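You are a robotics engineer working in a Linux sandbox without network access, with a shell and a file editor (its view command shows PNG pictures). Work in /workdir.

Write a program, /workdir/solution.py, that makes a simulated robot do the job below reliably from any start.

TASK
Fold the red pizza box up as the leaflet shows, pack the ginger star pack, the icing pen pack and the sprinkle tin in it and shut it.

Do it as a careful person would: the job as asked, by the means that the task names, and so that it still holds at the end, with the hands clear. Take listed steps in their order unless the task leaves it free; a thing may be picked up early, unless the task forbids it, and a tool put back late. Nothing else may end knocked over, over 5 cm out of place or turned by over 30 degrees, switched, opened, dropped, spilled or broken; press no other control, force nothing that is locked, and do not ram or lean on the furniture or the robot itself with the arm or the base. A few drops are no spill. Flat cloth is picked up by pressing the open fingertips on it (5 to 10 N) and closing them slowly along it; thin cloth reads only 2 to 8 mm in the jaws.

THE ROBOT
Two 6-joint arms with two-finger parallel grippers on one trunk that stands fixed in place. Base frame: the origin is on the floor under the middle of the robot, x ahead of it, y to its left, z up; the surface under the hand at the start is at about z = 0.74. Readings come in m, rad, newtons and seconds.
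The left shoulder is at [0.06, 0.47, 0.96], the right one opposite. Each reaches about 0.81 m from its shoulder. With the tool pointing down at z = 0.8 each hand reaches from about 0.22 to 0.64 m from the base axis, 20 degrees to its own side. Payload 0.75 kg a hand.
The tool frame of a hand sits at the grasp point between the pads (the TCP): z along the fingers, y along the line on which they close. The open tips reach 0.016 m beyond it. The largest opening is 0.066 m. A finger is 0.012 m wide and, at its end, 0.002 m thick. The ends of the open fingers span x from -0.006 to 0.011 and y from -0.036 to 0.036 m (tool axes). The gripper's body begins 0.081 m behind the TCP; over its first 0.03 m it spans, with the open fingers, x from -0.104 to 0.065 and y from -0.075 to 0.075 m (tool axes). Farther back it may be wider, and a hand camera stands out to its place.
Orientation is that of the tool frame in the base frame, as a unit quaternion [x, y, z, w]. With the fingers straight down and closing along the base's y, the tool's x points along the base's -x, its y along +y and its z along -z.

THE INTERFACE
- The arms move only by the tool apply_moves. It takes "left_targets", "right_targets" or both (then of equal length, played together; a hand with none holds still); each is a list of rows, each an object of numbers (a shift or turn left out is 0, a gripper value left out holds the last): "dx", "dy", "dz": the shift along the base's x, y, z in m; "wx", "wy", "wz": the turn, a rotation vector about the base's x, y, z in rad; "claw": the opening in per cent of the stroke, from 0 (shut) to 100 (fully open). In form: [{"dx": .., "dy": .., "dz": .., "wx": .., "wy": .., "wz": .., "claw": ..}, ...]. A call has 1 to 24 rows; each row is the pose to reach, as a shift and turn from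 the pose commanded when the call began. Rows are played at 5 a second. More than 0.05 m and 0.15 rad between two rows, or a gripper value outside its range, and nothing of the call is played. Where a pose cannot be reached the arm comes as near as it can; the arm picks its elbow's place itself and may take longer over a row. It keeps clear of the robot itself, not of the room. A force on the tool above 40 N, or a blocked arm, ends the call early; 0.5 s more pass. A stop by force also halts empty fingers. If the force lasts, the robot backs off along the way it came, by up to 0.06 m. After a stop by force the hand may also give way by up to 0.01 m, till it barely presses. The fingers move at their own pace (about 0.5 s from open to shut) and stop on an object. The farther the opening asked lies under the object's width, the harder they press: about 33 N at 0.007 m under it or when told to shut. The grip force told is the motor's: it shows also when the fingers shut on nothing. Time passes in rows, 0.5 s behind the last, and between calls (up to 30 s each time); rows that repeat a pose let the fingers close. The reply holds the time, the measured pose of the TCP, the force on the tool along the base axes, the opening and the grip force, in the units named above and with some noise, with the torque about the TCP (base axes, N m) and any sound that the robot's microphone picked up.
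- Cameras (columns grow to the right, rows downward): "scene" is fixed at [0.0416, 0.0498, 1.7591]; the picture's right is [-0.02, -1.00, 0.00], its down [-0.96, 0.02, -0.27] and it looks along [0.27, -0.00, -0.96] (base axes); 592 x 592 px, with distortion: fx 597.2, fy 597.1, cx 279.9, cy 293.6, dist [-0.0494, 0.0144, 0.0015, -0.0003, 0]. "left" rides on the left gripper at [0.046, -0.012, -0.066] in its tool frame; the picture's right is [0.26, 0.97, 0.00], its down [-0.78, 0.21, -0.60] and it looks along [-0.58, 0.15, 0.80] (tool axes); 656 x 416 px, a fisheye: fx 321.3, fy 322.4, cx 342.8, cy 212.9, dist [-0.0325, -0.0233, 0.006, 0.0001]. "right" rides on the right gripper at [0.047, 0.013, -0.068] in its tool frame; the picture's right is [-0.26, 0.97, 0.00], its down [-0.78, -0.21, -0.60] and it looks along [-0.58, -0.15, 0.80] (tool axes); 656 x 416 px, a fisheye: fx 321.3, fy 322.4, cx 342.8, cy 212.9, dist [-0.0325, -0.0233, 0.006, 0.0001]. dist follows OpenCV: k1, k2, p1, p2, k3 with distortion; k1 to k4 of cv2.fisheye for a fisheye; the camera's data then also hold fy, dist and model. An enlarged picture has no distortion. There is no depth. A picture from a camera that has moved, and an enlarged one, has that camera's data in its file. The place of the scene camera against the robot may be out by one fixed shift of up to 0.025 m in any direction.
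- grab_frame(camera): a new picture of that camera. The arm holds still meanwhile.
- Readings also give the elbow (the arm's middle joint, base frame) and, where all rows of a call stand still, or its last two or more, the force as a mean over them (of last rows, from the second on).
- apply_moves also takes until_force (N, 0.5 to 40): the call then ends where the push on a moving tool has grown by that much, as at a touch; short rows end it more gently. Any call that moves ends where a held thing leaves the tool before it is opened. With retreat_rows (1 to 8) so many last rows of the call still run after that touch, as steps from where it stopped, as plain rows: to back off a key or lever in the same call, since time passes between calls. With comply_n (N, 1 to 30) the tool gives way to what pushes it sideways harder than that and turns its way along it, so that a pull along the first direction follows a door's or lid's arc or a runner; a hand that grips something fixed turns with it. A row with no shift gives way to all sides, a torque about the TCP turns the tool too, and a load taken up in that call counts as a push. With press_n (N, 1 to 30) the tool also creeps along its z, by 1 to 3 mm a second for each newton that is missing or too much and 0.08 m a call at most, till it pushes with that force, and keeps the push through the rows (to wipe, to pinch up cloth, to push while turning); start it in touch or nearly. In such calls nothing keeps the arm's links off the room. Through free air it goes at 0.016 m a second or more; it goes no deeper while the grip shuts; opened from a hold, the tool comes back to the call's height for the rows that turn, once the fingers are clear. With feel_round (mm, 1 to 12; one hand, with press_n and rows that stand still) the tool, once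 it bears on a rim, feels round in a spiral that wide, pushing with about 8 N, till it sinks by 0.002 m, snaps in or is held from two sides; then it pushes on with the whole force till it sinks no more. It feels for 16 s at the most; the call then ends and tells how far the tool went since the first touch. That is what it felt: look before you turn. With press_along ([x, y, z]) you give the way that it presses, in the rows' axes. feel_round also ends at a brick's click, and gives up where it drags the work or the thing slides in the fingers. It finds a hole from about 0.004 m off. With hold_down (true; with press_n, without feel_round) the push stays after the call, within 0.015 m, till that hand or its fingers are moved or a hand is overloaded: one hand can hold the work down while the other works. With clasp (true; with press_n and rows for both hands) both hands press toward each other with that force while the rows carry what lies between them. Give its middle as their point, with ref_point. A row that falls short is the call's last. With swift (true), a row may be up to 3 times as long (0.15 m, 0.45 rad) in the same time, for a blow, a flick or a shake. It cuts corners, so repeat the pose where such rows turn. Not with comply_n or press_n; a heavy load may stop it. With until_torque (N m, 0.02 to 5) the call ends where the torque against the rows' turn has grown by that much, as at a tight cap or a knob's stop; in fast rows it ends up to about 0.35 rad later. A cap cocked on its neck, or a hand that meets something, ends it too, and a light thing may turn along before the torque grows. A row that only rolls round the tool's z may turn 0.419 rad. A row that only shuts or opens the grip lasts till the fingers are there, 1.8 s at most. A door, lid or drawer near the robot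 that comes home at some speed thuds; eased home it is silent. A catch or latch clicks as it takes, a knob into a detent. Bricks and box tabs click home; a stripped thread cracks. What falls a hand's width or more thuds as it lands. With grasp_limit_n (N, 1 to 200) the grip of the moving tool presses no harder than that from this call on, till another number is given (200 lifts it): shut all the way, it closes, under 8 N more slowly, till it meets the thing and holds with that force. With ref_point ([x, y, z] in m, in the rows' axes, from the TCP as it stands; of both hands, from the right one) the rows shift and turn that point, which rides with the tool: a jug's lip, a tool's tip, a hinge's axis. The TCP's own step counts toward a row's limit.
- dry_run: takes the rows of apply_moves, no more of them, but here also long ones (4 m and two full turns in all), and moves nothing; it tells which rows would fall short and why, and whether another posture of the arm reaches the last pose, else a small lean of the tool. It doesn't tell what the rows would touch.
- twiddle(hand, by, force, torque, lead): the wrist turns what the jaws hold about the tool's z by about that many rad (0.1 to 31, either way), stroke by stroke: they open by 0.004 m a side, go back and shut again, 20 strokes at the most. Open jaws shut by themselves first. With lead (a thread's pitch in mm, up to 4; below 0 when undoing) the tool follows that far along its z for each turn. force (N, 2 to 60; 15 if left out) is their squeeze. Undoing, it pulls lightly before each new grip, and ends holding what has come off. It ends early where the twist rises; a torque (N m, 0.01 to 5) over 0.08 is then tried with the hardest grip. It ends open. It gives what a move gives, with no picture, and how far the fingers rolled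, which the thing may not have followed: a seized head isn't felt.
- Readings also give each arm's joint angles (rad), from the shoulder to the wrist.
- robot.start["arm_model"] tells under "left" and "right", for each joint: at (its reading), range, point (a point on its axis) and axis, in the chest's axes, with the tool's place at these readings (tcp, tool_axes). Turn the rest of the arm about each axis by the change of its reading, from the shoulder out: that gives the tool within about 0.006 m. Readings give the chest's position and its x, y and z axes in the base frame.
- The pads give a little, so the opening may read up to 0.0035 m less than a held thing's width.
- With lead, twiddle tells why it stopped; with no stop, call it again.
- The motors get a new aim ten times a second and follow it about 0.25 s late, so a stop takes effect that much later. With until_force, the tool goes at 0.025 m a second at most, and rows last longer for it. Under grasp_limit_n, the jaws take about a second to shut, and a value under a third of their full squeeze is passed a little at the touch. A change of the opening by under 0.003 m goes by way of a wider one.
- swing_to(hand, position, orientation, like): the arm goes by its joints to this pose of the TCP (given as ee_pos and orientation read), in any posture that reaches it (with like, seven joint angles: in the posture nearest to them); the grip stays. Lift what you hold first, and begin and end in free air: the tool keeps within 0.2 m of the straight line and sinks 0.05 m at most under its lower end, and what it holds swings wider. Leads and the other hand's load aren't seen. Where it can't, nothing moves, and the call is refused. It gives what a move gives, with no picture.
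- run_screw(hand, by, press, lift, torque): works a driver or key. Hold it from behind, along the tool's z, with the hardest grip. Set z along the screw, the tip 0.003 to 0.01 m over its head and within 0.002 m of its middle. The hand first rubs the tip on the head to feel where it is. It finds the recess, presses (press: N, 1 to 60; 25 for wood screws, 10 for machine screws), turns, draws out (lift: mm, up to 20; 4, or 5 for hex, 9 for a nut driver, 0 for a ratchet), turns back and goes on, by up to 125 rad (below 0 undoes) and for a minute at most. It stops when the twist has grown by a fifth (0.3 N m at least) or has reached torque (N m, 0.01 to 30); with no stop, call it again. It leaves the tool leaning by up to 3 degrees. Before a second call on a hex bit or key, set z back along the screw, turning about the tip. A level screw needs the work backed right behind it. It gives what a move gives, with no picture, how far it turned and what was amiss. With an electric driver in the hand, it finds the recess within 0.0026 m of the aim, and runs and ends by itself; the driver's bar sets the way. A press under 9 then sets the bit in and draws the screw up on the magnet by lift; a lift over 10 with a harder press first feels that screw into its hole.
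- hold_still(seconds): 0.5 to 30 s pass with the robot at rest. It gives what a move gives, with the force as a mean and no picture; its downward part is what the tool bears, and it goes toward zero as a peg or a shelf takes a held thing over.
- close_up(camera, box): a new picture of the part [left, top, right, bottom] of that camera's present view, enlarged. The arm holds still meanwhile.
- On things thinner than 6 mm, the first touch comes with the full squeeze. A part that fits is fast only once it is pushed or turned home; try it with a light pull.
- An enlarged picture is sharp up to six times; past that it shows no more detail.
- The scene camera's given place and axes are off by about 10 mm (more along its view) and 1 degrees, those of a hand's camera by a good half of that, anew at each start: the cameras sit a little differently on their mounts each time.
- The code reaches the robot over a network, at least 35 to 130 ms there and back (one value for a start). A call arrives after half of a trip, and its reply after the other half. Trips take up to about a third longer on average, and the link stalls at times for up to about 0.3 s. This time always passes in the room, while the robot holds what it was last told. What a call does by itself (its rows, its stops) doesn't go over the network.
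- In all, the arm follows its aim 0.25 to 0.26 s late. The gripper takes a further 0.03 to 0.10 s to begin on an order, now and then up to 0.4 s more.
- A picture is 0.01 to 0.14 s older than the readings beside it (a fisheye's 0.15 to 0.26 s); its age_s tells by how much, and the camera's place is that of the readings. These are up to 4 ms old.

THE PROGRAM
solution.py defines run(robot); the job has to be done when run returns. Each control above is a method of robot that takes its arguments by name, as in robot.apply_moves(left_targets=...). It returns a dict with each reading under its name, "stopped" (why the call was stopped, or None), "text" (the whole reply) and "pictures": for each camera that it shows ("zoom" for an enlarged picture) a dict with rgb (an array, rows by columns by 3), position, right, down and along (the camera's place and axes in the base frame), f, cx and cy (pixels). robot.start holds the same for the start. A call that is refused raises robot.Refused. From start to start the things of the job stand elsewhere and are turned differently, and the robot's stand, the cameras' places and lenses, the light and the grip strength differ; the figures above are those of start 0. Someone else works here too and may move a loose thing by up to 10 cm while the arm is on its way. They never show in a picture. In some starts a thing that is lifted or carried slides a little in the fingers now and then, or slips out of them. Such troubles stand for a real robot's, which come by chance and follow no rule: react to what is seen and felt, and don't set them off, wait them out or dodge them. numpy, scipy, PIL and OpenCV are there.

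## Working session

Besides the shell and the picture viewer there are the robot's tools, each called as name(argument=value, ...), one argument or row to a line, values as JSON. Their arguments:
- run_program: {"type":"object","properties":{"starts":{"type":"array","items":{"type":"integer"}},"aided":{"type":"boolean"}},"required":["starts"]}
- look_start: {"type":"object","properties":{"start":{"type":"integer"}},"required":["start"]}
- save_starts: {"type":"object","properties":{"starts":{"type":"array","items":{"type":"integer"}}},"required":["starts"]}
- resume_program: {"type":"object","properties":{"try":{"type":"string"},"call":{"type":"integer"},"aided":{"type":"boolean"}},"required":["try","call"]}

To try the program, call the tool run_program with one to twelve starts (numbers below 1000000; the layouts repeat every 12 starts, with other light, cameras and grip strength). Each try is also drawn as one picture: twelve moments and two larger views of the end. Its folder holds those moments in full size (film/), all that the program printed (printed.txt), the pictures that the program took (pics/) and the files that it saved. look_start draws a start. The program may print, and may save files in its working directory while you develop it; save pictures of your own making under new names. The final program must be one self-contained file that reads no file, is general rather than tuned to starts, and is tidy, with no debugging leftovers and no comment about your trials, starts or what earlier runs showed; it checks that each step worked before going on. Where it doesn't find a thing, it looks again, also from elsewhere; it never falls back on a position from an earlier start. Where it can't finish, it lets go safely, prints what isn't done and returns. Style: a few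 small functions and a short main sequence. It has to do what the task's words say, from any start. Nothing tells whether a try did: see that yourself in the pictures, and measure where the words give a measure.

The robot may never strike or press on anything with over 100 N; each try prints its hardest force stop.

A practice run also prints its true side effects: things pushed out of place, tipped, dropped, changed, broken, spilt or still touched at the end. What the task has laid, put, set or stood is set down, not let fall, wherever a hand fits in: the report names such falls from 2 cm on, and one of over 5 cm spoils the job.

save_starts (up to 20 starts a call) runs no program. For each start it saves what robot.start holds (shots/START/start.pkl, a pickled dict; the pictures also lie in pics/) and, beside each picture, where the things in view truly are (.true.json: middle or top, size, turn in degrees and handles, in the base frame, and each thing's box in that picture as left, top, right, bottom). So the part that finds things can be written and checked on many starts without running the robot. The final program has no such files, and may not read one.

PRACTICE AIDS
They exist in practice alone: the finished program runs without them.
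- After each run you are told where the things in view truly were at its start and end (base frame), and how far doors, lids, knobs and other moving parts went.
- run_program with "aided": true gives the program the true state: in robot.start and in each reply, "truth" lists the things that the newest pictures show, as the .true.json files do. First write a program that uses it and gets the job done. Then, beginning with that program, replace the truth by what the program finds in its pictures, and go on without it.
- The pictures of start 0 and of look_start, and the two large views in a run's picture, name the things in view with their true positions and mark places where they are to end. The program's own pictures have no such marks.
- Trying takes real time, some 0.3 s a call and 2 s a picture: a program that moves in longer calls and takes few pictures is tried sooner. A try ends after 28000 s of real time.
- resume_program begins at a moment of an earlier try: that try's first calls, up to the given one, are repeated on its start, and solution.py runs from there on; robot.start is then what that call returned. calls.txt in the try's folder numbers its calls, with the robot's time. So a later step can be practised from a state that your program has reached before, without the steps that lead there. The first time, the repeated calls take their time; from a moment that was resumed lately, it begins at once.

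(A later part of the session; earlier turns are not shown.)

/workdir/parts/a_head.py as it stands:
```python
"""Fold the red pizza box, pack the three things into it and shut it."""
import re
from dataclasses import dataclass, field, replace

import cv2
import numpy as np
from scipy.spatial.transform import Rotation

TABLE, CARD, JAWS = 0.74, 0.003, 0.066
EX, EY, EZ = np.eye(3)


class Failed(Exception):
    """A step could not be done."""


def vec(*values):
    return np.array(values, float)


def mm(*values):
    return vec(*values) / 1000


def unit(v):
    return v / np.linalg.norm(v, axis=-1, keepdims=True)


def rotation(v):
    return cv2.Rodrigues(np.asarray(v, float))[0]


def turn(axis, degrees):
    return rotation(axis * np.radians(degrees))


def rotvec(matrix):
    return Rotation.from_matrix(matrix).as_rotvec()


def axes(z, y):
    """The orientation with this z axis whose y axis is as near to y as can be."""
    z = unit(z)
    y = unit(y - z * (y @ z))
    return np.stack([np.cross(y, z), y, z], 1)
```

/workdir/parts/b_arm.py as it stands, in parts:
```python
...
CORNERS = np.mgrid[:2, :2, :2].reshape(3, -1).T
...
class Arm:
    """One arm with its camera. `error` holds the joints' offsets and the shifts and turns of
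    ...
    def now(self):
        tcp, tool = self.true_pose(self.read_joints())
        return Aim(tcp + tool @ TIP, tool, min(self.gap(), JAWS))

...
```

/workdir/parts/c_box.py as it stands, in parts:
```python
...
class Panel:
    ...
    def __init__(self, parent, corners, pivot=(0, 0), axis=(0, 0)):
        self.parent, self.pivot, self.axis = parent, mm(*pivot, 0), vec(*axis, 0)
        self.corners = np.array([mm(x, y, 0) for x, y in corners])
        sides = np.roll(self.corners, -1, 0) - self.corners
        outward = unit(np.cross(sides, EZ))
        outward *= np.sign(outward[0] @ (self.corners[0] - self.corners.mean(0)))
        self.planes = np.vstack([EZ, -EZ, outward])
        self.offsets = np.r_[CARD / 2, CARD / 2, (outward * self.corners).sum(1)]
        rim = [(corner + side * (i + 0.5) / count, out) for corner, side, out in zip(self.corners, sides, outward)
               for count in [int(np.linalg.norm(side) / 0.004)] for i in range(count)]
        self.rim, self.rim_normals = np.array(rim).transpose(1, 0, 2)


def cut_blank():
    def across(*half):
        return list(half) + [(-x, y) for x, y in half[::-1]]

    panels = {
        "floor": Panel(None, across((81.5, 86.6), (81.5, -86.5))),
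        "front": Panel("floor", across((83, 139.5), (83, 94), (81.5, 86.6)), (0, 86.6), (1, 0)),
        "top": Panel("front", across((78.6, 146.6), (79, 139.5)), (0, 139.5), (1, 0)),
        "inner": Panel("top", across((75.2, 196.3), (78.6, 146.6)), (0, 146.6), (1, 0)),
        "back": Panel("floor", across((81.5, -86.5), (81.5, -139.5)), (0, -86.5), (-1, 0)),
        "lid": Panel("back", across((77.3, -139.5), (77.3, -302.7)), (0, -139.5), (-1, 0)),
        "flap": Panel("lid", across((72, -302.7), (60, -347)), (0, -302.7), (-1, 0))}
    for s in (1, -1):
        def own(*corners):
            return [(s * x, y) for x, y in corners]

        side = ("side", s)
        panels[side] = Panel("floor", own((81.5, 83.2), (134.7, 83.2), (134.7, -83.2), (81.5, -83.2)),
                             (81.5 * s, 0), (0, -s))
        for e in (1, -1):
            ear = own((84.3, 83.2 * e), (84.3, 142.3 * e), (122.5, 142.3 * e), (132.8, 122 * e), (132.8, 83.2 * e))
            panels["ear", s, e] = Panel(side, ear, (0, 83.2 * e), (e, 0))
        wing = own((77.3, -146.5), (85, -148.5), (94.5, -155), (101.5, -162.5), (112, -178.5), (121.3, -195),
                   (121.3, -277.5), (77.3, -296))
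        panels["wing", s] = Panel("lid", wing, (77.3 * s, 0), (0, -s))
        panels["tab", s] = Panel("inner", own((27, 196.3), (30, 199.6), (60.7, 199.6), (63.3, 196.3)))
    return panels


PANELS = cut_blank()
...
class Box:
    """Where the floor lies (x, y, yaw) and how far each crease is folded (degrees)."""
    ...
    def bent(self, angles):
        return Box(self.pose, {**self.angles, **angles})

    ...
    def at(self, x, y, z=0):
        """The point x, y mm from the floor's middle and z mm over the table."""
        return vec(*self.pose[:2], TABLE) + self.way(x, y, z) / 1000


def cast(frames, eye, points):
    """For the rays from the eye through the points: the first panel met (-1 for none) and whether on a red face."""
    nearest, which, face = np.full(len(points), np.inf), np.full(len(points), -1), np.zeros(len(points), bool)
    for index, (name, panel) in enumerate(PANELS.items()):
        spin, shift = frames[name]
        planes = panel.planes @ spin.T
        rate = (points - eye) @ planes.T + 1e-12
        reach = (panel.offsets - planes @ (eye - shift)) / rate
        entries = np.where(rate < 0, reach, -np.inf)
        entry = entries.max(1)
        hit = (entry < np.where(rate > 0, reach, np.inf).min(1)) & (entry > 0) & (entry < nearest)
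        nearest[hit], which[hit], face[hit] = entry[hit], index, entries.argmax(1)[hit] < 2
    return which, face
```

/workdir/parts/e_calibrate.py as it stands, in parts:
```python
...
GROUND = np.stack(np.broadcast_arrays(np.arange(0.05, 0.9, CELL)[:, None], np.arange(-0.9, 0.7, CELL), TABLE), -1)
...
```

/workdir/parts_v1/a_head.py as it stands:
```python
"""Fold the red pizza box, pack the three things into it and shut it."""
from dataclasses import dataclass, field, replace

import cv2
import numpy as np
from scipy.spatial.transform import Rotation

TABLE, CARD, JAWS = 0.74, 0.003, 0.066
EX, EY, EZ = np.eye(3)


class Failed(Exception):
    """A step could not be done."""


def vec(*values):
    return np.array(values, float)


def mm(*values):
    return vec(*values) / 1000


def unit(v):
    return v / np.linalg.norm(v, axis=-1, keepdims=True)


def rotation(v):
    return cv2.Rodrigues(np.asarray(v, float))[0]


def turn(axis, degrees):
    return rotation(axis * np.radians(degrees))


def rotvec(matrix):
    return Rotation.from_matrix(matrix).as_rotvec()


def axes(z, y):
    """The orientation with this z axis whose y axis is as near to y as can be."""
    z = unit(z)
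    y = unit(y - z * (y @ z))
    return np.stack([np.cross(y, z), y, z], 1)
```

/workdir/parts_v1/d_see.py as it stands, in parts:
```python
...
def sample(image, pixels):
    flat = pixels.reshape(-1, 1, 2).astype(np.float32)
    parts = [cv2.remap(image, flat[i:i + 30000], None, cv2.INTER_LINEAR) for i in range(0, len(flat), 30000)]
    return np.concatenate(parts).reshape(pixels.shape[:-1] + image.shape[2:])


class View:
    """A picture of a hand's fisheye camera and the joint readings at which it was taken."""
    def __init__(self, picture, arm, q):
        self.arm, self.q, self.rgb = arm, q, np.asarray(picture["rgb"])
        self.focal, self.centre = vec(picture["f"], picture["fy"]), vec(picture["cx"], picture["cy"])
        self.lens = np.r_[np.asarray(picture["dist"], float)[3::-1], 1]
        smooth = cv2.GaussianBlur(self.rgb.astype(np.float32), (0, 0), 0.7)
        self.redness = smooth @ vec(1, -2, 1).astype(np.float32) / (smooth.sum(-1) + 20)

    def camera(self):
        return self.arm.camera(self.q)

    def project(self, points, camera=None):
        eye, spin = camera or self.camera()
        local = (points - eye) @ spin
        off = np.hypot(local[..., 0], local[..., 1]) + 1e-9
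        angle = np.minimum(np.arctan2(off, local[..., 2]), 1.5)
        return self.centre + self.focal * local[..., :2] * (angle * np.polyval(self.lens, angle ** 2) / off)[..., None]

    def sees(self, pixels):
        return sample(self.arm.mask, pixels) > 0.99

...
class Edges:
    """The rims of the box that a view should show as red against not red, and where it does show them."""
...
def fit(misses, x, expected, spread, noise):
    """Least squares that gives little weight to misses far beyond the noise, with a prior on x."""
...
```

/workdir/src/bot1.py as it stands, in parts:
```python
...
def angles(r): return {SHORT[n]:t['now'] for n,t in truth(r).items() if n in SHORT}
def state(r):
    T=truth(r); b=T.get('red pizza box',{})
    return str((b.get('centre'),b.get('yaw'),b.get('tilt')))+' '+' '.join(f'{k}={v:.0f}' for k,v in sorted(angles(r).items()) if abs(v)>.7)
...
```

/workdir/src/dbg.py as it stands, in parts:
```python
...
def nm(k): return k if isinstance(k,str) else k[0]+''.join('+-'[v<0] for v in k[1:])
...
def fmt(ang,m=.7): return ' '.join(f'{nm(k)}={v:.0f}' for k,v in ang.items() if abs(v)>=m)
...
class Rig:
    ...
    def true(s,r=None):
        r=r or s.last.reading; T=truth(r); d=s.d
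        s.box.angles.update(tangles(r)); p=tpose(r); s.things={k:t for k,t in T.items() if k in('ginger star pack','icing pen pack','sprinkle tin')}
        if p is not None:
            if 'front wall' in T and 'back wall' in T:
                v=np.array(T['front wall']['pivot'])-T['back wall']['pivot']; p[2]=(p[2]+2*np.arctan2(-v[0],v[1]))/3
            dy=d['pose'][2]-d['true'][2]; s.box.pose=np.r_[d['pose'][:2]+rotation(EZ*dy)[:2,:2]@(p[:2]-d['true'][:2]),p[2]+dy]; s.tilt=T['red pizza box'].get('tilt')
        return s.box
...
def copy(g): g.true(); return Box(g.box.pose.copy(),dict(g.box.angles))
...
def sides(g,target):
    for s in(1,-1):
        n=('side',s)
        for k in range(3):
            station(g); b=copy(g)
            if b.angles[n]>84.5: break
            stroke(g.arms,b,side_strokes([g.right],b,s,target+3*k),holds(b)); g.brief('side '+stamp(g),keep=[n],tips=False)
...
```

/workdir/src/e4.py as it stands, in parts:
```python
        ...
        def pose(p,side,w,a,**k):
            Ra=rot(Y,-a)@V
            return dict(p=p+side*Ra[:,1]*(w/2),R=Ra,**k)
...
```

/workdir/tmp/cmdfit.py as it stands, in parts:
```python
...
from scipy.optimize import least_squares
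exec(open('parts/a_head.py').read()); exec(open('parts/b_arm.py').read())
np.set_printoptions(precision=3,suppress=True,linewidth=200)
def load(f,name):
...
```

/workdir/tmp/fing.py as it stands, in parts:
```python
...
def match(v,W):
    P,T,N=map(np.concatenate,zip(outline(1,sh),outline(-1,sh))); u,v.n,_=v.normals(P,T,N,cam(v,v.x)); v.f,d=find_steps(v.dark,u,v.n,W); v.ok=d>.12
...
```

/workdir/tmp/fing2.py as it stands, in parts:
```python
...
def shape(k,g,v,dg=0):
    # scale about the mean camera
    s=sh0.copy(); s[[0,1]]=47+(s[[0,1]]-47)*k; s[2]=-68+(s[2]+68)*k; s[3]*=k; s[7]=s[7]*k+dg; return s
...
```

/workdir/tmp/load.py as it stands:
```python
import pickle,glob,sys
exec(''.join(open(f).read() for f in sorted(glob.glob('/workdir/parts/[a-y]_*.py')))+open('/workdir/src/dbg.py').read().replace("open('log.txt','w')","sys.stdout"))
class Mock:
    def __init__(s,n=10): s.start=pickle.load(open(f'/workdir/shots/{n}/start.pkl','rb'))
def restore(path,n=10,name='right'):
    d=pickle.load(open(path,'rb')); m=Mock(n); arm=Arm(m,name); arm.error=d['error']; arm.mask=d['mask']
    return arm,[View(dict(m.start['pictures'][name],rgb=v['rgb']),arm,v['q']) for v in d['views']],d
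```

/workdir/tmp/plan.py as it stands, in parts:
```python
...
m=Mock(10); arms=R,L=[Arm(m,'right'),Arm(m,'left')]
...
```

```bash
cd /workdir; python3 tmp/plan.py "[(.39,.04,0),(.39,.07,0),(.375,.07,0),(.39,.09,0),(.41,.07,0),(.40,-.13,0)]" | cut -c1-330; python3 - <<'E'
import pickle,cv2,numpy as np,glob
tiles=[]
for f in sorted(glob.glob('runs/041_*/call.pkl')):
    d=pickle.load(open(f,'rb')); print(f,len(d['views']))
    tiles+= [d['views'][i]['rgb'] for i in(1,2)]
cv2.imwrite('tmp/m.png',np.vstack([np.hstack(tiles[i:i+2]) for i in(0,2,4)])[...,::-1])
E
```

```text
began 01:46:20
0.39 0.04 0 side+ l0.3 | side- l0.8 | P+1 r-0.5 h1.0@60 | P-1 r0.8 h1.2@60 | e+1-1 r0.9 h1.2@60 | e-1-1 r1.2 h0.8@60 | e+1+1 l1.1 h1.0@-60 | e-1+1 l0.9 h1.2@-60 | front l1.2 | wing+ r1.0 | wing- r1.2 | flap r1.2 | lift 1.0 | push 1.2 | tuck 1.2 1.9s
0.39 0.07 0 side+ l0.6 | side- l0.9 | P+1 X | P-1 r0.7 h0.9@60 | e+1-1 r0.6 h1.2@60 | e-1-1 r1.2 h0.9@60 | e+1+1 l1.2 h0.9@-60 | e-1+1 l0.8 h0.8@-60 | front l1.2 | wing+ r0.9 | wing- r1.1 | flap r1.1 | lift 0.7 | push 1.2 | tuck 1.2 1.9s
0.375 0.07 0 side+ l0.7 | side- l0.0 | P+1 X | P-1 r0.7 h1.1@60 | e+1-1 r0.8 h1.2@60 | e-1-1 r1.2 h0.8@60 | e+1+1 l1.2 h0.9@-60 | e-1+1 l0.8 h0.8@-60 | front l1.2 | wing+ r1.0 | wing- r0.3 | flap r1.1 | lift 0.8 | push 1.2 | tuck 1.2 2.0s
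0.39 0.09 0 side+ l0.7 | side- l0.8 | P+1 X | P-1 r0.7 h0.8@60 | e+1-1 r0.4 h1.2@60 | e-1-1 r1.1 h0.9@60 | e+1+1 l1.2 h0.8@-60 | e-1+1 l0.9 h0.8@-60 | front l1.2 | wing+ r0.9 | wing- r1.0 | flap r0.9 | lift 0.5 | push 1.0 | tuck 1.2 2.2s
0.41 0.07 0 side+ l0.3 | side- l0.8 | P+1 X | P-1 r0.8 h1.0@60 | e+1-1 r0.4 h1.2@60 | e-1-1 r1.1 h0.9@60 | e+1+1 l1.1 h0.9@-60 | e-1+1 l0.9 h0.9@-60 | front l1.2 | wing+ r0.9 | wing- r1.0 | flap r0.9 | lift 0.6 | push 1.0 | tuck 1.2 2.0s
0.4 -0.13 0 side+ r0.9 | side- r0.9 | P+1 r0.9 h0.8@115 | P-1 r1.0 h1.0@170 | e+1-1 r1.2 h0.9@115 | e-1-1 r0.8 h0.9@115 | e+1+1 l-0.3 h1.2@-60 | e-1+1 l0.9 h1.2@-60 | front None-8.0 | wing+ r0.2 | wing- r0.6 | flap r1.2 | lift 1.2 | push 1.2 | tuck -8.0 1.5s
runs/041_start10/call.pkl 11
runs/041_start5/call.pkl 11
runs/041_start9/call.pkl 12
```

View /workdir/tmp/m.png

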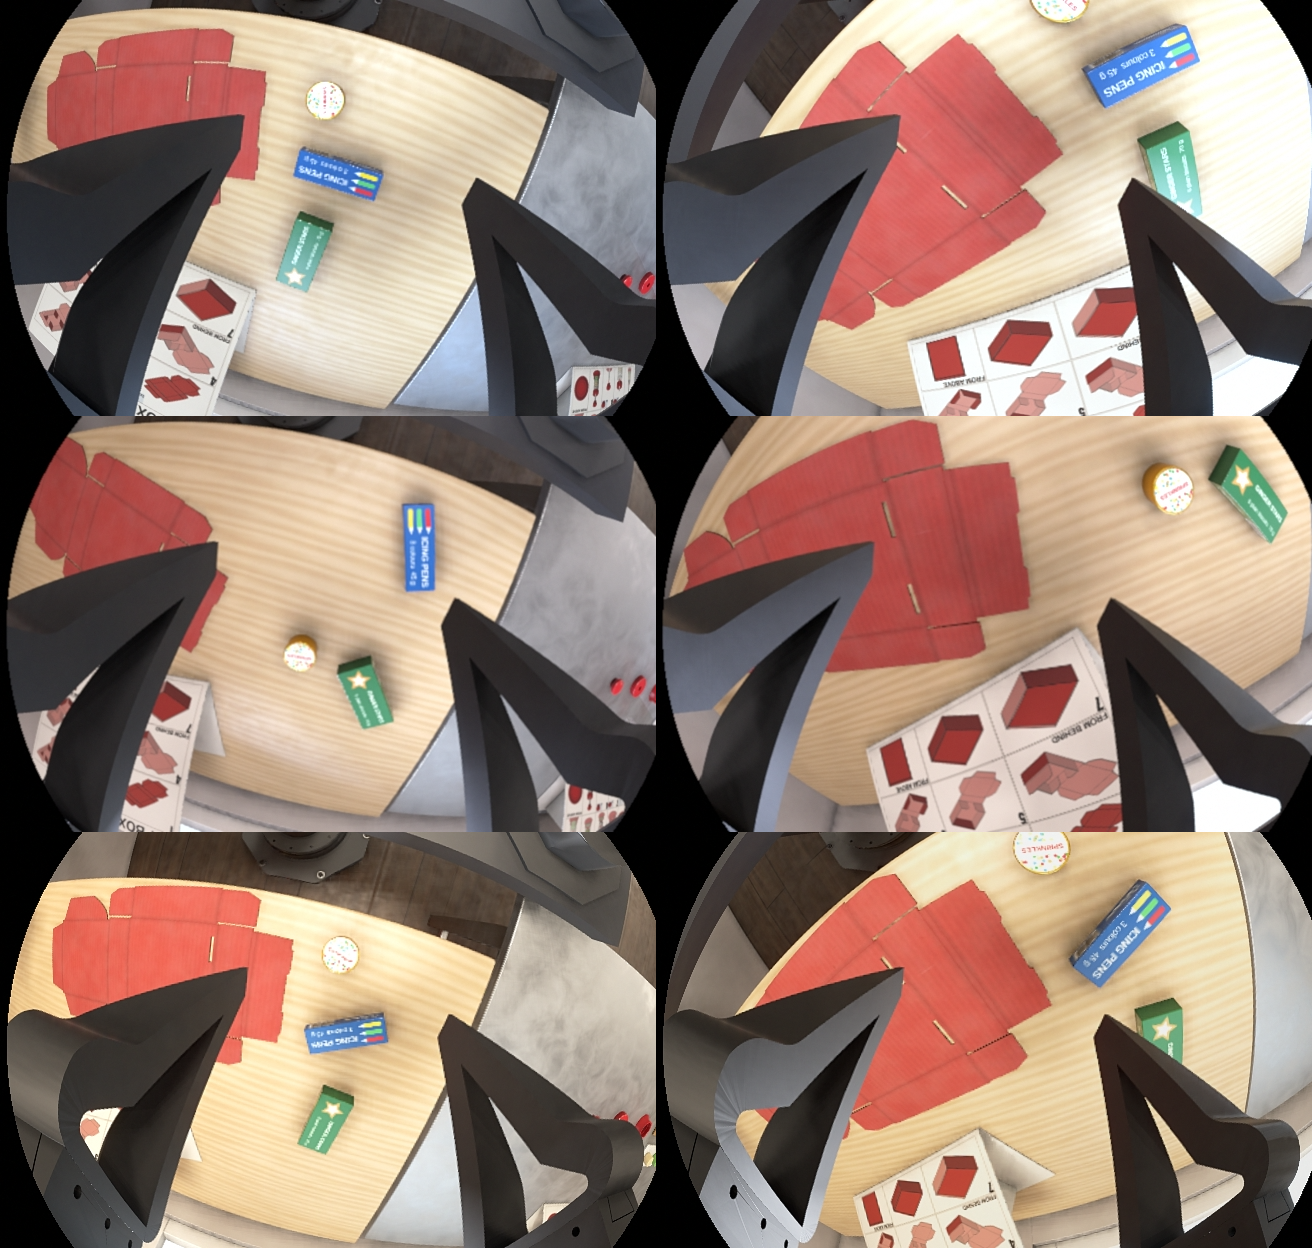

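```bash
cd /workdir; python3 - <<'E'
import pickle,cv2,numpy as np,glob
T=[]
for f in ['runs/046_start10/shots.pkl','runs/046_start9/shots.pkl']:
    d=pickle.load(open(f,'rb'))
    for s in d['shots']: T.append(cv2.resize(cv2.imdecode(s['jpg'],1)[:300,60:520],None,fx=1.5,fy=1.5,interpolation=cv2.INTER_CUBIC)); print(s['tag'])
cv2.imwrite('tmp/m.png',np.vstack([np.hstack(T[i:i+2]) for i in(0,2)])[...,::-1])
E
```

```text
front
end
front
end
```

View /workdir/tmp/m.png

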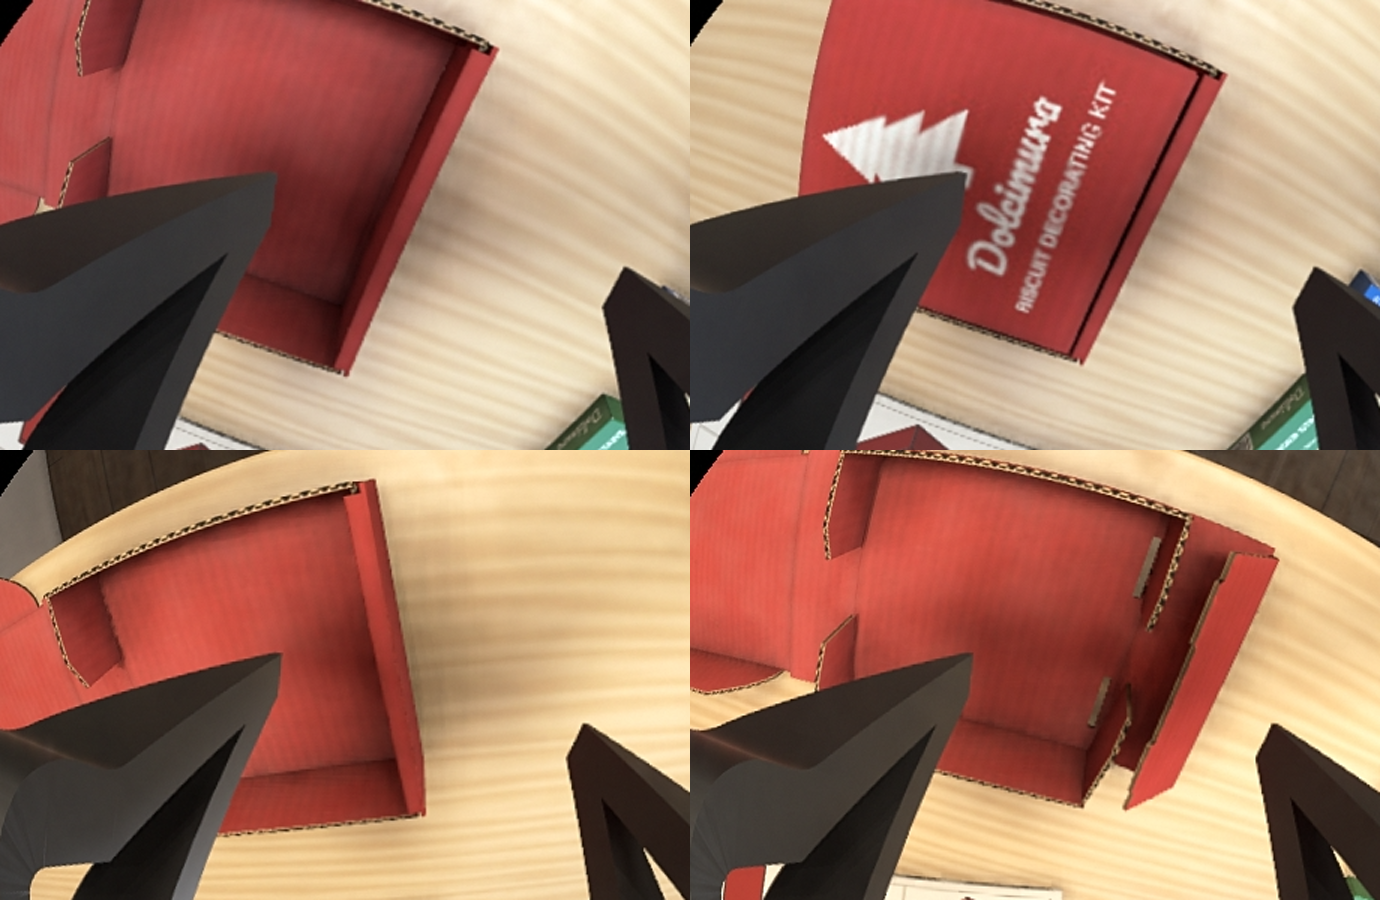

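```bash
cd /workdir; cp -r parts parts_v2; python3 - <<'E'
s=open('parts/c_box.py').read()
s=s.replace('''        self.rim, self.rim_normals = np.array(rim).transpose(1, 0, 2)
''','''        self.rim, self.rim_normals = np.array(rim).transpose(1, 0, 2)
        self.outline = (self.corners[:, None] + sides[:, None] * np.arange(4)[:, None] / 4).reshape(-1, 3)

    def covers(self, points):
        return (points @ self.planes.T < self.offsets).all(1)

    def mark_cuts(self, panels):
        """Tell the cut rims, which are brown, from the creases, which are red like the faces."""
        self.cut = ~np.any([panel.covers(self.rim + self.rim_normals * 0.0004) for panel in panels], 0)
        self.red = (self.rim_normals @ self.planes.T > 0.999).T @ (self.cut - 0.5) <= 0
''')
s=s.replace('''(63.3, 196.3)))
    return panels''','''(63.3, 196.3)))
    for panel in panels.values():
        panel.mark_cuts(panels.values())
    return panels''')
s=s.replace("index, entries.argmax(1)[hit] < 2","index, panel.red[entries.argmax(1)[hit]]")
open('parts/c_box.py','w').write(s)
s=open('parts/d_see.py').read()
s=s.replace('''(smooth.sum(-1) + 20)

    def camera(self):
        return self.arm.camera(self.q)
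''','''(smooth.sum(-1) + 20)

    def camera(self):
        return self.arm.camera(self.q)
''')
s+='''

class Match:
    """How well a state of the box explains the red and the thin cut edges in a view."""

    def __init__(self, view):
        self.view, self.camera = view, view.camera()
        self.red = cv2.pyrDown(np.clip(view.redness / 0.06 - 2, -1, 1) * view.arm.mask)
        dips = cv2.morphologyEx(view.redness, cv2.MORPH_BLACKHAT, np.ones((7, 7)))
        self.lines = cv2.GaussianBlur(np.clip(dips / 0.12 - 0.3, 0, 1), (0, 0), 1) - 0.15 * (view.redness > 0.2)

    def area(self, frames):
        canvas = np.zeros(self.red.shape, np.uint8)
        outlines = [PANELS[name].outline @ spin.T + shift for name, (spin, shift) in frames.items()]
        pixels = np.round(self.view.project(np.vstack(outlines), self.camera) * 8).astype(np.int32)
        for polygon in np.split(pixels, np.cumsum([len(outline) for outline in outlines[:-1]])):
            cv2.fillPoly(canvas, [polygon], 1, shift=4)
        return 4 * self.red[canvas > 0].sum()

    def cuts(self, frames, names):
        eye, points, owner = self.camera[0], [], []
        for name in names:
            panel, (spin, shift) = PANELS[name], frames[name]
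            rim = panel.rim @ spin.T + shift
            facing = (unit(eye - rim) * (panel.rim_normals @ spin.T)).sum(1) > 0.3
            points.append(rim[panel.cut & facing])
            owner += [list(PANELS).index(name)] * len(points[-1])
        points = np.vstack(points + [eye + EZ])
        pixels = self.view.project(points, self.camera)
        shown = (cast(frames, eye, points)[0] == owner + [-2]) & self.view.sees(pixels)
        return 25 * sample(self.lines, pixels)[shown].sum()


def climb(score, x, steps, halvings):
    """Go uphill along the axes of x in ever shorter steps."""
    best = score(x)
    while halvings >= 0:
        before = best
        for step in np.diag(steps):
            for sign in (1, -1):
                while (value := score(x + sign * step)) > best:
                    x, best = x + sign * step, value
        if best == before:
            steps, halvings = steps / 2, halvings - 1
    return x


def search_box(views, box, loose):
    """Roughly: where the box has slid to and how far the loose creases are folded now."""
    matches, middle = [Match(view) for view in views], mm(0, -60, 0)
    moving = list(loose)
    for name, panel in PANELS.items():
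        moving += [name] * (panel.parent in moving and name not in moving)

    def placed(x):
        return Box(x - vec(*(rotation(EZ * x[2]) @ middle)[:2], 0), box.angles)

    def overlap(x):
        frames = placed(x).frames()
        return sum(match.area(frames) for match in matches)

    def likeness(angles):
        frames = box.bent(dict(zip(loose, angles))).frames()
        return sum(match.area(frames) + match.cuts(frames, moving) for match in matches)

    step = (3, 9, 18)[len(loose) - 1]
    grid = np.mgrid[(slice(0, 100, step),) * len(loose)].reshape(len(loose), -1).T * 1.0 if loose else None
    for reach in (0.032, 0.004):
        box = placed(climb(overlap, vec(*box.at(*middle * 1000)[:2], box.pose[2]), reach * vec(1, 1, 4), int(np.log2(reach / 0.001))))
        if loose:
            box = box.bent(dict(zip(loose, climb(likeness, max(grid, key=likeness), np.full(len(loose), step / 2), 1))))
    return box


def fit_box(views, box):
    """Fit the place and all folded creases to the edges. Also returns the share of the edges that agree."""
    names, cameras = list(box.angles), [view.camera() for view in views]
    x = first = np.r_[box.pose, list(box.angles.values())]

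    def misses(x):
        frames = Box(x[:3], dict(zip(names, x[3:]))).frames()
        return np.concatenate([e.misses(frames, camera) for e, camera in zip(edges, cameras)])

    for reach in (8, 4, 2.5):
        edges = [Edges(view, box, reach) for view in views]
        x = fit(misses, x, first, np.r_[0.004, 0.004, 0.02, np.full(len(names), 2.0)], max(reach / 4, 0.8))
        box = Box(x[:3], dict(zip(names, x[3:])))
    return box, np.sum(np.abs(misses(x)) < 1.5) / (sum(e.expected.sum() for e in edges) + 1)
'''
open('parts/d_see.py','w').write(s)
E
cat > tmp/trk0.py <<'E'
exec(open('/workdir/tmp/load.py').read())
rng=np.random.default_rng(0)
for f in sorted(glob.glob('runs/041_*/shots.pkl'))[:2]:
    D=pickle.load(open(f,'rb')); m=Mock(D['name']); arms={n:Arm(m,n) for n in('right','left')}
    for a,e,k in zip(arms.values(),D['d']['error'],D['d']['mask']): a.error,a.mask=e,k
    prev=Box(D['d']['pose'],{})
    for s in D['shots']:
        v=View(dict(m.start['pictures'][s['arm']],rgb=cv2.imdecode(s['jpg'],1)),arms[s['arm']],s['q'])
        ang={k:a for k,a in s['angles'].items() if abs(a)>2.5}; loose=[k for k in PANELS if nm(k)==s['tag']]
        b=Box(s['pose']+rng.normal(0,1,3)*vec(.012,.012,.04),{**{k:a+rng.normal()*2 for k,a in ang.items()},**{k:prev.angles.get(k,0) for k in loose}})
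        t=time.time(); b1=search_box([v],b,loose); t1=time.time(); b2,q=fit_box([v],b1)
        print(s['tag'],s['arm'][0],((b1.pose-s['pose'])*vec(1e3,1e3,57)).round(0),((b2.pose-s['pose'])*vec(1e3,1e3,57)).round(1),[(round(s['angles'][k]),round(b1.angles[k]),round(b2.angles[k])) for k in loose],fmt({k:a-s['angles'][k] for k,a in b2.angles.items()},3),'q%.2f %.1f %.1f'%(q,t1-t,time.time()-t1))
        prev=Box(s['pose'],ang)
E
python3 tmp/trk0.py
```

```text
began 01:48:05
side- r [ 3. -7.  0.] [-0.3 -1.3  0. ] [(18, 9, 17)]  q0.85 0.4 0.2
side- r [ 5. -0. -1.] [ 0.9 -0.6  0.2] [(30, 17, 28)]  q0.91 0.5 0.2
side- r [25.  1. -3.] [16.6  0.2 -3. ] [(67, 33, 47)] side-=-20 q0.38 0.6 0.1
side- r [15. -3.  0.] [ 0.3 -0.6  0.2] [(81, 67, 81)]  q0.92 0.5 0.2
side+ r [1. 1. 0.] [-0.2  0.6  0.3] [(5, 2, 5)]  q0.90 0.4 0.2
side+ r [-0.  1.  0.] [0.5 1.5 0. ] [(4, 5, 4)]  q0.91 0.5 0.2
side+ r [ 0. -2.  0.] [-0.  -0.9  0.4] [(6, 5, 7)]  q0.93 0.5 0.2
side+ r [ 0. -1.  0.] [-0.3 -0.8  0.5] [(8, 9, 10)]  q0.93 0.4 0.2
side+ r [ 0. -0.  0.] [ 0.2 -0.9  0.3] [(16, 26, 21)] side+=5 q0.96 0.5 0.2
side+ r [ 5. -1. -0.] [0.1 0.6 0.3] [(31, 16, 28)]  q0.92 0.4 0.1
side+ r [-19.   4.   0.] [-18.9   1.2   0.2] [(67, 32, 33)] side+=-34 q0.43 0.3 0.2
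side+ r [-8. -6. -0.] [ 0.4 -2.2  0.2] [(77, 67, 77)]  q0.94 0.4 0.1
roll r [-1. -1. -0.] [ 1.  -0.3  0.3] [] ear--=4 q0.98 0.1 0.2
roll r [ 2. -0.  0.] [1.8 0.1 0.2] []  q0.94 0.2 0.2
roll r [ 1. -0. -0.] [0.4 0.4 0. ] []  q0.97 0.2 0.2
carried l [ 0. -1. -0.] [ 0.6 -0.  -0.1] []  q0.92 0.2 0.2
ear r [-0. -0.  0.] [-0.  -0.6 -0.1] []  q0.99 0.2 0.2
ear r [-1. -1.  0.] [-0.9 -0.7  0.3] []  q0.79 0.1 0.2
ear l [-0. -1.  0.] [-0.6  0.  -0.1] []  q0.76 0.1 0.2
ear l [-2. -1. -0.] [-0.  -1.3  0.4] []  q0.96 0.2 0.2
front l [ -2. -42.   1.] [ -4.2 -40.5   0.9] [(49, 2, 2)] front=-48 ear-+=-4 side+=-7 q0.39 0.4 0.2
wing+ r [-2.  1.  1.] [-0.4 -0.8 -0.3] [(2, 0, 4)]  q0.86 0.4 0.3
wing+ r [-2. -2.  1.] [-1.  -1.5  0.2] [(21, 17, 24)] ear-+=3 q0.92 0.4 0.3
wing+ r [0. 0. 0.] [ 0.3 -0.   0. ] [(36, 26, 31)] wing+=-5 q0.87 0.4 0.3
wing+ r [ 2. -1. -5.] [-1.2 -0.6  0.3] [(80, 51, 77)] front=-4 q0.84 0.5 0.3
wing- r [ 4. -1. -1.] [-0.9 -1.2  0.2] [(16, 8, 11)] side-=-3 wing-=-5 wing+=4 q0.81 0.4 0.3
wing- r [ 5. -1.  0.] [ 0.4 -1.7  0.4] [(32, 17, 28)] side+=7 ear++=-4 wing-=-4 q0.82 0.5 0.3
wing- r [-19. -13.  12.] [-21.3  -7.   11.9] [(79, 42, 46)] inner=3 wing-=-33 q0.25 0.4 0.3
flap r [ 1. -1. -0.] [-1.9 -1.1  0.6] [(16, 18, 16)] top=4 ear++=5 q0.93 0.4 0.3
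flap r [-10.  -1.   2.] [-2.3 -2.   0.6] [(32, 30, 32)]  q0.97 0.4 0.2
flap r [17. 24. -3.] [ 3.4 24.   0.2] [(75, 34, 34)] front=6 flap=-42 q0.44 0.3 0.2
end l [ 4. -4.  1.] [ 2.5 -1.6  0.2] []  q0.71 0.1 0.2
side- r [-10. -20.  -2.] [-0.3  0.2 -0.8] [(15, 27, 18)] side-=3 q0.91 0.3 0.1
side- r [ 2.  3. -1.] [ 0.2  0.9 -0.5] [(18, 15, 19)]  q0.92 0.3 0.1
side- r [ 4.  2. -1.] [-0.5  0.5 -0.7] [(30, 20, 31)]  q0.91 0.3 0.1
side- r [21. -8. -1.] [19.5 -7.8 -0.7] [(65, 31, 32)] side-=-34 q0.38 0.5 0.1
side- r [11.  2. -3.] [-1.2 -0.8 -0.8] [(78, 67, 78)]  q0.99 0.5 0.2
side- r [ 2. -2. -1.] [-0.6 -0.1 -0.4] [(80, 79, 81)]  q0.98 0.4 0.1
side+ r [ 0. -1. -1.] [-0.8 -0.2 -0.4] [(6, 2, 5)]  q0.97 0.5 0.2
side+ r [ 0. -1. -1.] [-0.8 -0.4 -0.4] [(7, 4, 6)]  q0.97 0.4 0.2
side+ r [-1. -0. -1.] [-1.6 -0.7 -0.3] [(18, 10, 15)]  q0.92 0.3 0.1
side+ r [-1. -1. -0.] [-1.  -0.3 -0.3] [(23, 26, 25)]  q0.99 0.3 0.1
side+ r [-3.  1. -1.] [-0.9 -0.2 -0.7] [(34, 23, 32)]  q0.95 0.4 0.2
side+ r [-22.  -8.  -1.] [-21.6  -9.   -0.6] [(70, 33, 34)] side+=-36 q0.40 0.4 0.2
side+ r [-4. -1.  0.] [-0.9  1.1 -0.3] [(76, 74, 76)] side-=4 q0.98 0.5 0.2
side+ r [-4. -0. -0.] [-0.6  0.5 -0.5] [(79, 76, 79)]  q0.96 0.5 0.2
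roll r [-2.  1. -1.] [-1.1  1.5 -0.7] []  q0.97 0.2 0.2
roll r [ 1.  1. -1.] [-0.5  1.5 -0.4] []  q0.96 0.2 0.2
carried l [2. 1. 0.] [ 0.2  2.1 -0.3] []  q0.91 0.1 0.1
ear r [ 0.  3. -0.] [-0.1  1.  -0.4] []  q0.99 0.1 0.2
ear r [ 1.  0. -0.] [ 1.3  0.3 -0.6] []  q0.84 0.1 0.1
ear l [-0.  0. -0.] [-0.3  0.9 -0.4] [] inner=-3 q0.77 0.1 0.2
ear l [ 0.  0. -0.] [-0.  -0.5 -0.5] [] top=-3 q0.94 0.1 0.2
front l [  6. -40.   4.] [ -3.3 -38.4   0.7] [(51, 2, 1)] front=-50 side+=-7 q0.30 0.3 0.2
wing+ r [ 1.  1. -0.] [ 0.3 -0.3 -0.4] [(7, 4, 10)]  q0.89 0.4 0.2
wing+ r [-1.  1. -0.] [-0.8  0.9 -0.4] [(22, 26, 24)]  q0.93 0.3 0.2
wing+ r [ 2.  2. -1.] [ 1.3  0.5 -0.5] [(35, 27, 32)] wing+=-4 q0.82 0.3 0.2
wing+ r [ 5. -4. -6.] [-0.4  0.2 -0.3] [(78, 49, 76)] side-=-4 q0.90 0.5 0.3
wing+ r [ 1. -2. -2.] [-0.7  1.5  0.1] [(88, 79, 89)] ear++=4 q0.94 0.5 0.2
wing- r [ 6.  1. -2.] [ 1.1  0.8 -0.9] [(16, 0, 5)] wing-=-11 q0.84 0.4 0.3
wing- r [ 4. -1. -0.] [ 0.1  0.1 -0.5] [(32, 16, 28)] wing-=-4 top=-3 q0.85 0.4 0.3
wing- r [-8. -6.  7.] [-1.8 -1.1  1.6] [(76, 54, 70)] wing-=-6 inner=4 wing+=4 q0.67 0.3 0.2
wing- r [ 0. -1.  2.] [0.9 0.1 0.8] [(89, 82, 86)] wing-=-3 ear++=4 q0.72 0.4 0.3
flap r [ 0.  1. -0.] [-0.5 -0.5 -0.3] [(17, 16, 18)] wing-=-5 q0.81 0.4 0.3
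flap r [-1.  2.  0.] [-0.5  0.4  0.1] [(33, 25, 29)] flap=-4 wing+=-5 q0.91 0.5 0.3
flap r [ 6. 21. -1.] [-1.2 20.6  0.2] [(69, 32, 34)] flap=-35 q0.54 0.4 0.3
flap r [ 3. 11. -1.] [-1.2  1.3 -0.4] [(83, 70, 82)]  q0.86 0.4 0.3
end l [ 4. -3. -1.] [ 0.9 -0.2 -0.4] []  q0.83 0.2 0.3
```

```bash
cd /workdir; python3 - <<'E'
s=open('parts/d_see.py').read()
a=s.index('    def area(self, frames):'); b=s.index('    def cuts(self')
s=s[:a]+'''    def shape(self, frames, names=PANELS):
        canvas = np.zeros(self.red.shape, np.uint8)
        outlines = [PANELS[name].outline @ frames[name][0].T + frames[name][1] for name in names]
        pixels = np.round(self.view.project(np.vstack(outlines), self.camera) * 8).astype(np.int32)
        for polygon in np.split(pixels, np.cumsum([len(outline) for outline in outlines[:-1]])):
            cv2.fillPoly(canvas, [polygon], 1, shift=4)
        return canvas

    def area(self, frames, heed=1):
        return 4 * np.sum(self.red * self.shape(frames) * heed)

'''+s[b:]
a=s.index('def search_box'); b=s.index('def fit_box')
s=s[:a]+'''def find_place(matches, box, states, moving, reach):
    """Slide the box onto the red, paying no heed to where its moving panels could be."""
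    middle, heeds = mm(0, -60, 0), []
    for match in matches:
        swept = sum((match.shape(box.bent(state).frames(), moving) > 0 for state in states if moving), 0 * match.red)
        heeds.append(cv2.dilate(swept, np.ones((9, 9))) == 0)

    def placed(x):
        return Box(x - vec(*(rotation(EZ * x[2]) @ middle)[:2], 0), box.angles)

    def overlap(x):
        frames = placed(x).frames()
        return sum(match.area(frames, heed) for match, heed in zip(matches, heeds))

    return placed(climb(overlap, vec(*box.at(*middle * 1000)[:2], box.pose[2]), reach * vec(1, 1, 4), np.log2(reach / 0.001)))


def search_box(views, box, loose):
    """Roughly: where the box has slid to and how far the loose creases are folded now."""
    matches, moving, step = [Match(view) for view in views], list(loose), (0, 3, 9, 18)[len(loose)]
    for name, panel in PANELS.items():
        moving += [name] * (panel.parent in moving and name not in moving)
    states = [dict(zip(loose, angles)) for angles in product(np.arange(0, 100, step or 100), repeat=len(loose))]

    def likeness(angles):
        frames = box.bent(dict(zip(loose, angles))).frames()
        return sum(match.area(frames) + match.cuts(frames, moving) for match in matches)

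    for reach in (0.016, 0.008):
        box = find_place(matches, box, states[::3], moving, reach)
    best = max((vec(*state.values()) for state in states), key=likeness)
    return box.bent(dict(zip(loose, climb(likeness, best, np.full(len(loose), step / 2), 1))))


'''+s[b:]
open('parts/d_see.py','w').write(s)
s=open('parts/a_head.py').read()
s=s.replace("from dataclasses import dataclass, field, replace\n","from dataclasses import dataclass, field, replace\nfrom itertools import product\n")
open('parts/a_head.py','w').write(s)
E
sed -i "s/loose=\[k for k in PANELS if nm(k)==s\['tag'\]\]/loose=[k for k in PANELS if nm(k)==s['tag']] if s['tag']!='front' else ['front','top','inner']/" tmp/trk0.py; python3 tmp/trk0.py | awk '{print}' | cut -c1-150 | grep -v "q0.9"
```

```text
began 01:49:14
side- r [-2. -1.  1.] [-0.7 -1.   0.1] [(18, 24, 19)]  q0.87 0.3 0.1
side+ r [ 1. 12.  2.] [0.6 2.3 0.4] [(8, 0, 4)] side+=-3 q0.88 0.4 0.2
ear r [-1. -1.  0.] [-0.9 -0.7  0.3] []  q0.79 0.2 0.2
ear l [-0. -1.  0.] [-0.6  0.  -0.1] []  q0.76 0.2 0.2
front l [ -3. -13.   1.] [ -0.2 -15.4  -0.1] [(49, 18, 18), (59, 36, 34), (11, 72, 70)] front=-32 top=-25 inner=60 ear++=3 q0.62 0.9 0.2
wing+ r [-3.  4.  1.] [-0.4 -0.7 -0.4] [(2, 2, 5)]  q0.87 0.3 0.2
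wing+ r [ 1.  0. -0.] [ 0.5 -1.1  0. ] [(36, 40, 39)]  q0.80 0.3 0.2
wing+ r [-1.  0.  0.] [-1.2 -0.3  0.6] [(80, 80, 80)] front=-4 q0.89 0.3 0.2
wing- r [ 2.  0. -0.] [-0.9 -1.1  0.2] [(16, 10, 11)] side-=-3 wing-=-4 wing+=4 q0.81 0.2 0.2
wing- r [4. 1. 0.] [ 0.3 -1.6  0.4] [(32, 26, 29)] side+=6 ear++=-4 wing-=-3 q0.88 0.3 0.2
wing- r [3. 0. 0.] [-0.1 -0.7  0.5] [(79, 79, 80)] side+=5 inner=3 wing+=-4 q0.85 0.3 0.3
flap r [-11.  -6.   3.] [-2.7 -1.6  0.9] [(16, -6, -2)] top=4 ear++=5 flap=-17 q0.87 0.3 0.2
end l [ 4. -4.  1.] [ 2.5 -1.6  0.2] []  q0.71 0.1 0.3
side+ r [2. 2. 0.] [-0.6  0.6 -0.2] [(18, 43, 31)] side+=13 q0.83 0.3 0.2
ear r [ 1.  0. -0.] [ 1.3  0.3 -0.6] []  q0.84 0.1 0.2
ear l [-0.  0. -0.] [-0.3  0.9 -0.4] [] inner=-3 q0.77 0.2 0.2
front l [  5. -68.  -1.] [  2.1 -62.3  -0.8] [(51, 18, 19), (6, -4, -3), (58, 0, 1)] front=-32 top=-10 inner=-57 q0.21 1.1 0.2
wing+ r [-2.  7.  1.] [-0.3  2.3  0.1] [(35, 19, 25)] wing+=-10 q0.70 0.3 0.2
wing- r [ 7.  1. -3.] [ 1.2  0.8 -0.9] [(16, 7, 10)] wing-=-6 q0.84 0.2 0.2
wing- r [ 5.  0. -1.] [ 0.   0.2 -0.6] [(32, 25, 29)] top=-3 q0.86 0.2 0.2
wing- r [ 6.  3. -2.] [ 0.6  0.1 -0.2] [(76, 80, 77)] inner=4 q0.86 0.3 0.2
wing- r [ 4.  1. -1.] [0.6 0.1 0.2] [(89, 89, 92)] wing-=3 ear++=4 q0.70 0.3 0.2
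flap r [-1.  1.  1.] [-0.7 -0.3 -0.1] [(17, 2, 6)] wing-=-5 flap=-11 q0.80 0.2 0.2
flap r [-5. -2.  2.] [-0.7 -0.4  0.1] [(33, 34, 32)] wing+=-4 q0.89 0.2 0.2
flap r [-3. -0.  1.] [-1.1 -0.  -0.6] [(83, 86, 84)]  q0.89 0.2 0.2
end l [ 4. -3. -1.] [ 0.9 -0.2 -0.4] []  q0.83 0.1 0.2
```

```bash
cd /workdir; cat > parts/i_things.py <<'E'

# ---------------------------------------------------------------- the things to pack

RAYS = np.stack([np.cos(np.radians(np.arange(0, 360, 10))), np.sin(np.radians(np.arange(0, 360, 10)))])


@dataclass
class Thing:
    """A pack or a round tin: its size, the colour of its sides (hues, least saturation), its row in the box (mm),
    and where it was seen last (x, y, yaw)."""
    name: str
    size: np.ndarray
    colour: tuple
    row: float
    pose: np.ndarray = None

    def round(self):
        return self.size[0] == self.size[1]

    def corners(self, pose, foot=TABLE):
        plan = RAYS.T if self.round() else CORNERS[::2, :2] * 2 - 1
        plan = plan * self.size[:2] / 2 @ rotation(EZ * pose[2])[:2, :2].T + pose[:2]
        return np.vstack([np.c_[plan, np.full(len(plan), z)] for z in (foot, foot + self.size[2])])

    def blobs(self, view):
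        hsv = cv2.cvtColor(cv2.GaussianBlur(view.rgb, (0, 0), 0.7), cv2.COLOR_RGB2HSV)
        low, high, saturation = self.colour
        mask = cv2.inRange(hsv, (low, saturation, 30), (high, 255, 255)) * (view.arm.mask > 0.99)
        mask = cv2.morphologyEx(cv2.morphologyEx(mask, cv2.MORPH_CLOSE, np.ones((3, 3))), cv2.MORPH_OPEN, np.ones((3, 3)))
        contours = cv2.findContours(mask, cv2.RETR_EXTERNAL, cv2.CHAIN_APPROX_NONE)[0]
        return [c[:, 0] for c in sorted(contours, key=cv2.contourArea)[:-6:-1] if cv2.contourArea(c) > 40]

    def match(self, view, blob, foot):
        """The pose whose outline reaches as far as the blob's in all directions, and the usual miss in metres."""
        camera, reach = view.camera(), blob @ RAYS
        free = sample(cv2.erode(view.arm.mask, np.ones((5, 5)), borderValue=0), blob[reach.argmax(0)]) > 0.99
        grid = GROUND.reshape(-1, 3)[::3] + EZ * self.size[2] / 2
        middle = grid[np.linalg.norm(view.project(grid, camera) - blob.mean(0), axis=1).argmin()]
        if self.round():
            foot_ring = (view.project(self.corners(middle, foot), camera) @ RAYS).argmax(0) < RAYS.shape[1]
            free &= foot_ring

        def misses(pose):
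            return ((view.project(self.corners(pose, foot), camera) @ RAYS).max(0) - reach.max(0) - 0.5)[free]

        if free.sum() < (12 if self.round() else 24):
            return middle, 1
        pose = min((vec(*middle[:2], yaw) for yaw in np.radians(np.arange(0, 180, 10))), key=lambda p: np.std(misses(p)))
        for noise in (8, 1.5):
            pose = fit(misses, pose, pose, vec(0.02, 0.02, 0.2), noise)
        return pose, np.percentile(np.abs(misses(pose)), 70) * np.linalg.norm(middle - camera[0]) / view.focal[0]

    def spot(self, view, foot=TABLE):
        """Look for the thing in the view. True if it is there."""
        found = [self.match(view, blob, foot) for blob in self.blobs(view)]
        self.found = found
        pose, miss = min(found, key=lambda f: f[1], default=(None, 1))
        if miss < 0.003:
            self.pose = pose
        return miss < 0.003


def things():
    return [Thing("ginger star pack", mm(115, 52, 26), (45, 90, 60), -53.5),
            Thing("icing pen pack", mm(110, 38, 20), (100, 122, 110), 2),
            Thing("sprinkle tin", mm(46, 46, 26), (13, 28, 175), 48)]
E
cat > tmp/th0.py <<'E'
exec(open('/workdir/tmp/load.py').read())
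import json
def true_things(n):
    T={}
    for f in glob.glob(f'shots/{n}/pics/*.true.json'):
        for t in json.load(open(f)): T[t['name']]=t
    return T
for n in(5,9,10):
    arm,views,d=restore(f'runs/041_start{n}/call.pkl',n,'left'); T=true_things(n)
    for th in things():
        t=T[th.name]; out=[]; hs=[]
        for v in views:
            ok=th.spot(v); px=v.project(th.corners(vec(*t['centre'][:2],np.radians(t['yaw'])))); vis=v.sees(px).mean()
            if ok: out.append('%.0f,%.0f,%.0f(%.1f)'%(*(th.pose[:2]-t['centre'][:2])*1e3,0 if th.round() else (np.degrees(th.pose[2])-t['yaw']+90)%180-90,min(f[1] for f in th.found)*1e3))
            elif vis>.9: out.append('MISS(%.1f)'%(min([f[1] for f in th.found],default=1)*1e3))
        print(n,th.name[:6],*out)
E
python3 tmp/th0.py
```

```text
began 01:50:37Traceback (most recent call last):
  File "/workdir/tmp/th0.py", line 9, in <module>
    arm,views,d=restore(f'runs/041_start{n}/call.pkl',n,'left'); T=true_things(n)
                                                                   ~~~~~~~~~~~^^^
  File "/workdir/tmp/th0.py", line 6, in true_things
    for t in json.load(open(f)): T[t['name']]=t
                                   ~^^^^^^^^
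TypeError: string indices must be integers, not 'str'
```

```bash
cd /workdir; sed -i "s/for t in json.load(open(f)): /j=json.load(open(f))\n        for t in (j['things'] if isinstance(j,dict) else j): /" tmp/th0.py; python3 tmp/th0.py
```

```text
began 01:50:43
5 ginger MISS(4.7) MISS(3.2) 3,9,6(2.7)
5 icing  MISS(13.8) MISS(21.5)
5 sprink 5,-3,0(1.8) 3,0,0(1.4) 7,6,0(2.3) 3,2,0(1.2)
9 ginger MISS(3.7) MISS(4.4) MISS(3.3)
9 icing  MISS(19.8) MISS(16.0) MISS(12.1) MISS(34.1)
9 sprink MISS(1000.0) MISS(1000.0) -0,-3,0(0.6) 5,-0,0(0.5) MISS(1000.0)
10 ginger -6,2,-2(2.9) MISS(4.0) -1,4,5(2.9) -5,4,-0(1.3)
10 icing  MISS(4.1) MISS(5.3) MISS(5.9)
10 sprink MISS(1000.0) -4,2,0(0.5) MISS(1000.0)
```

```bash
cd /workdir; cat > tmp/th1.py <<'E'
exec(open('/workdir/tmp/th0.py').read().split('for n in(5')[0])
tiles=[]
for n in(5,9,10):
    arm,views,d=restore(f'runs/041_start{n}/call.pkl',n,'left'); T=true_things(n)
    for th in things():
        t=T[th.name]; k=0
        for v in views[::-1]:
            px=v.project(th.corners(vec(*t['centre'][:2],np.radians(t['yaw']))))
            if v.sees(px).mean()<.9 or k>1: continue
            k+=1; im=v.rgb.copy(); c=px.mean(0); big=cv2.resize(cv2.getRectSubPix(im,(120,120),tuple(c)),None,fx=2,fy=2,interpolation=cv2.INTER_CUBIC)
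            for b in th.blobs(v):
                for p in b: cv2.circle(big,tuple(((p-c+60)*2).astype(int)),0,(255,0,255),-1)
            for p in px: cv2.circle(big,tuple(((p-c+60)*2).astype(int)),1,(0,255,255),-1)
            tiles.append(big)
        tiles+=[tiles[-1]*0]*(2-k)
cv2.imwrite('tmp/m.png',np.vstack([np.hstack(tiles[i:i+6]) for i in(0,6,12)])[...,::-1])
E
python3 tmp/th1.py
```

```text
began 01:50:55
```

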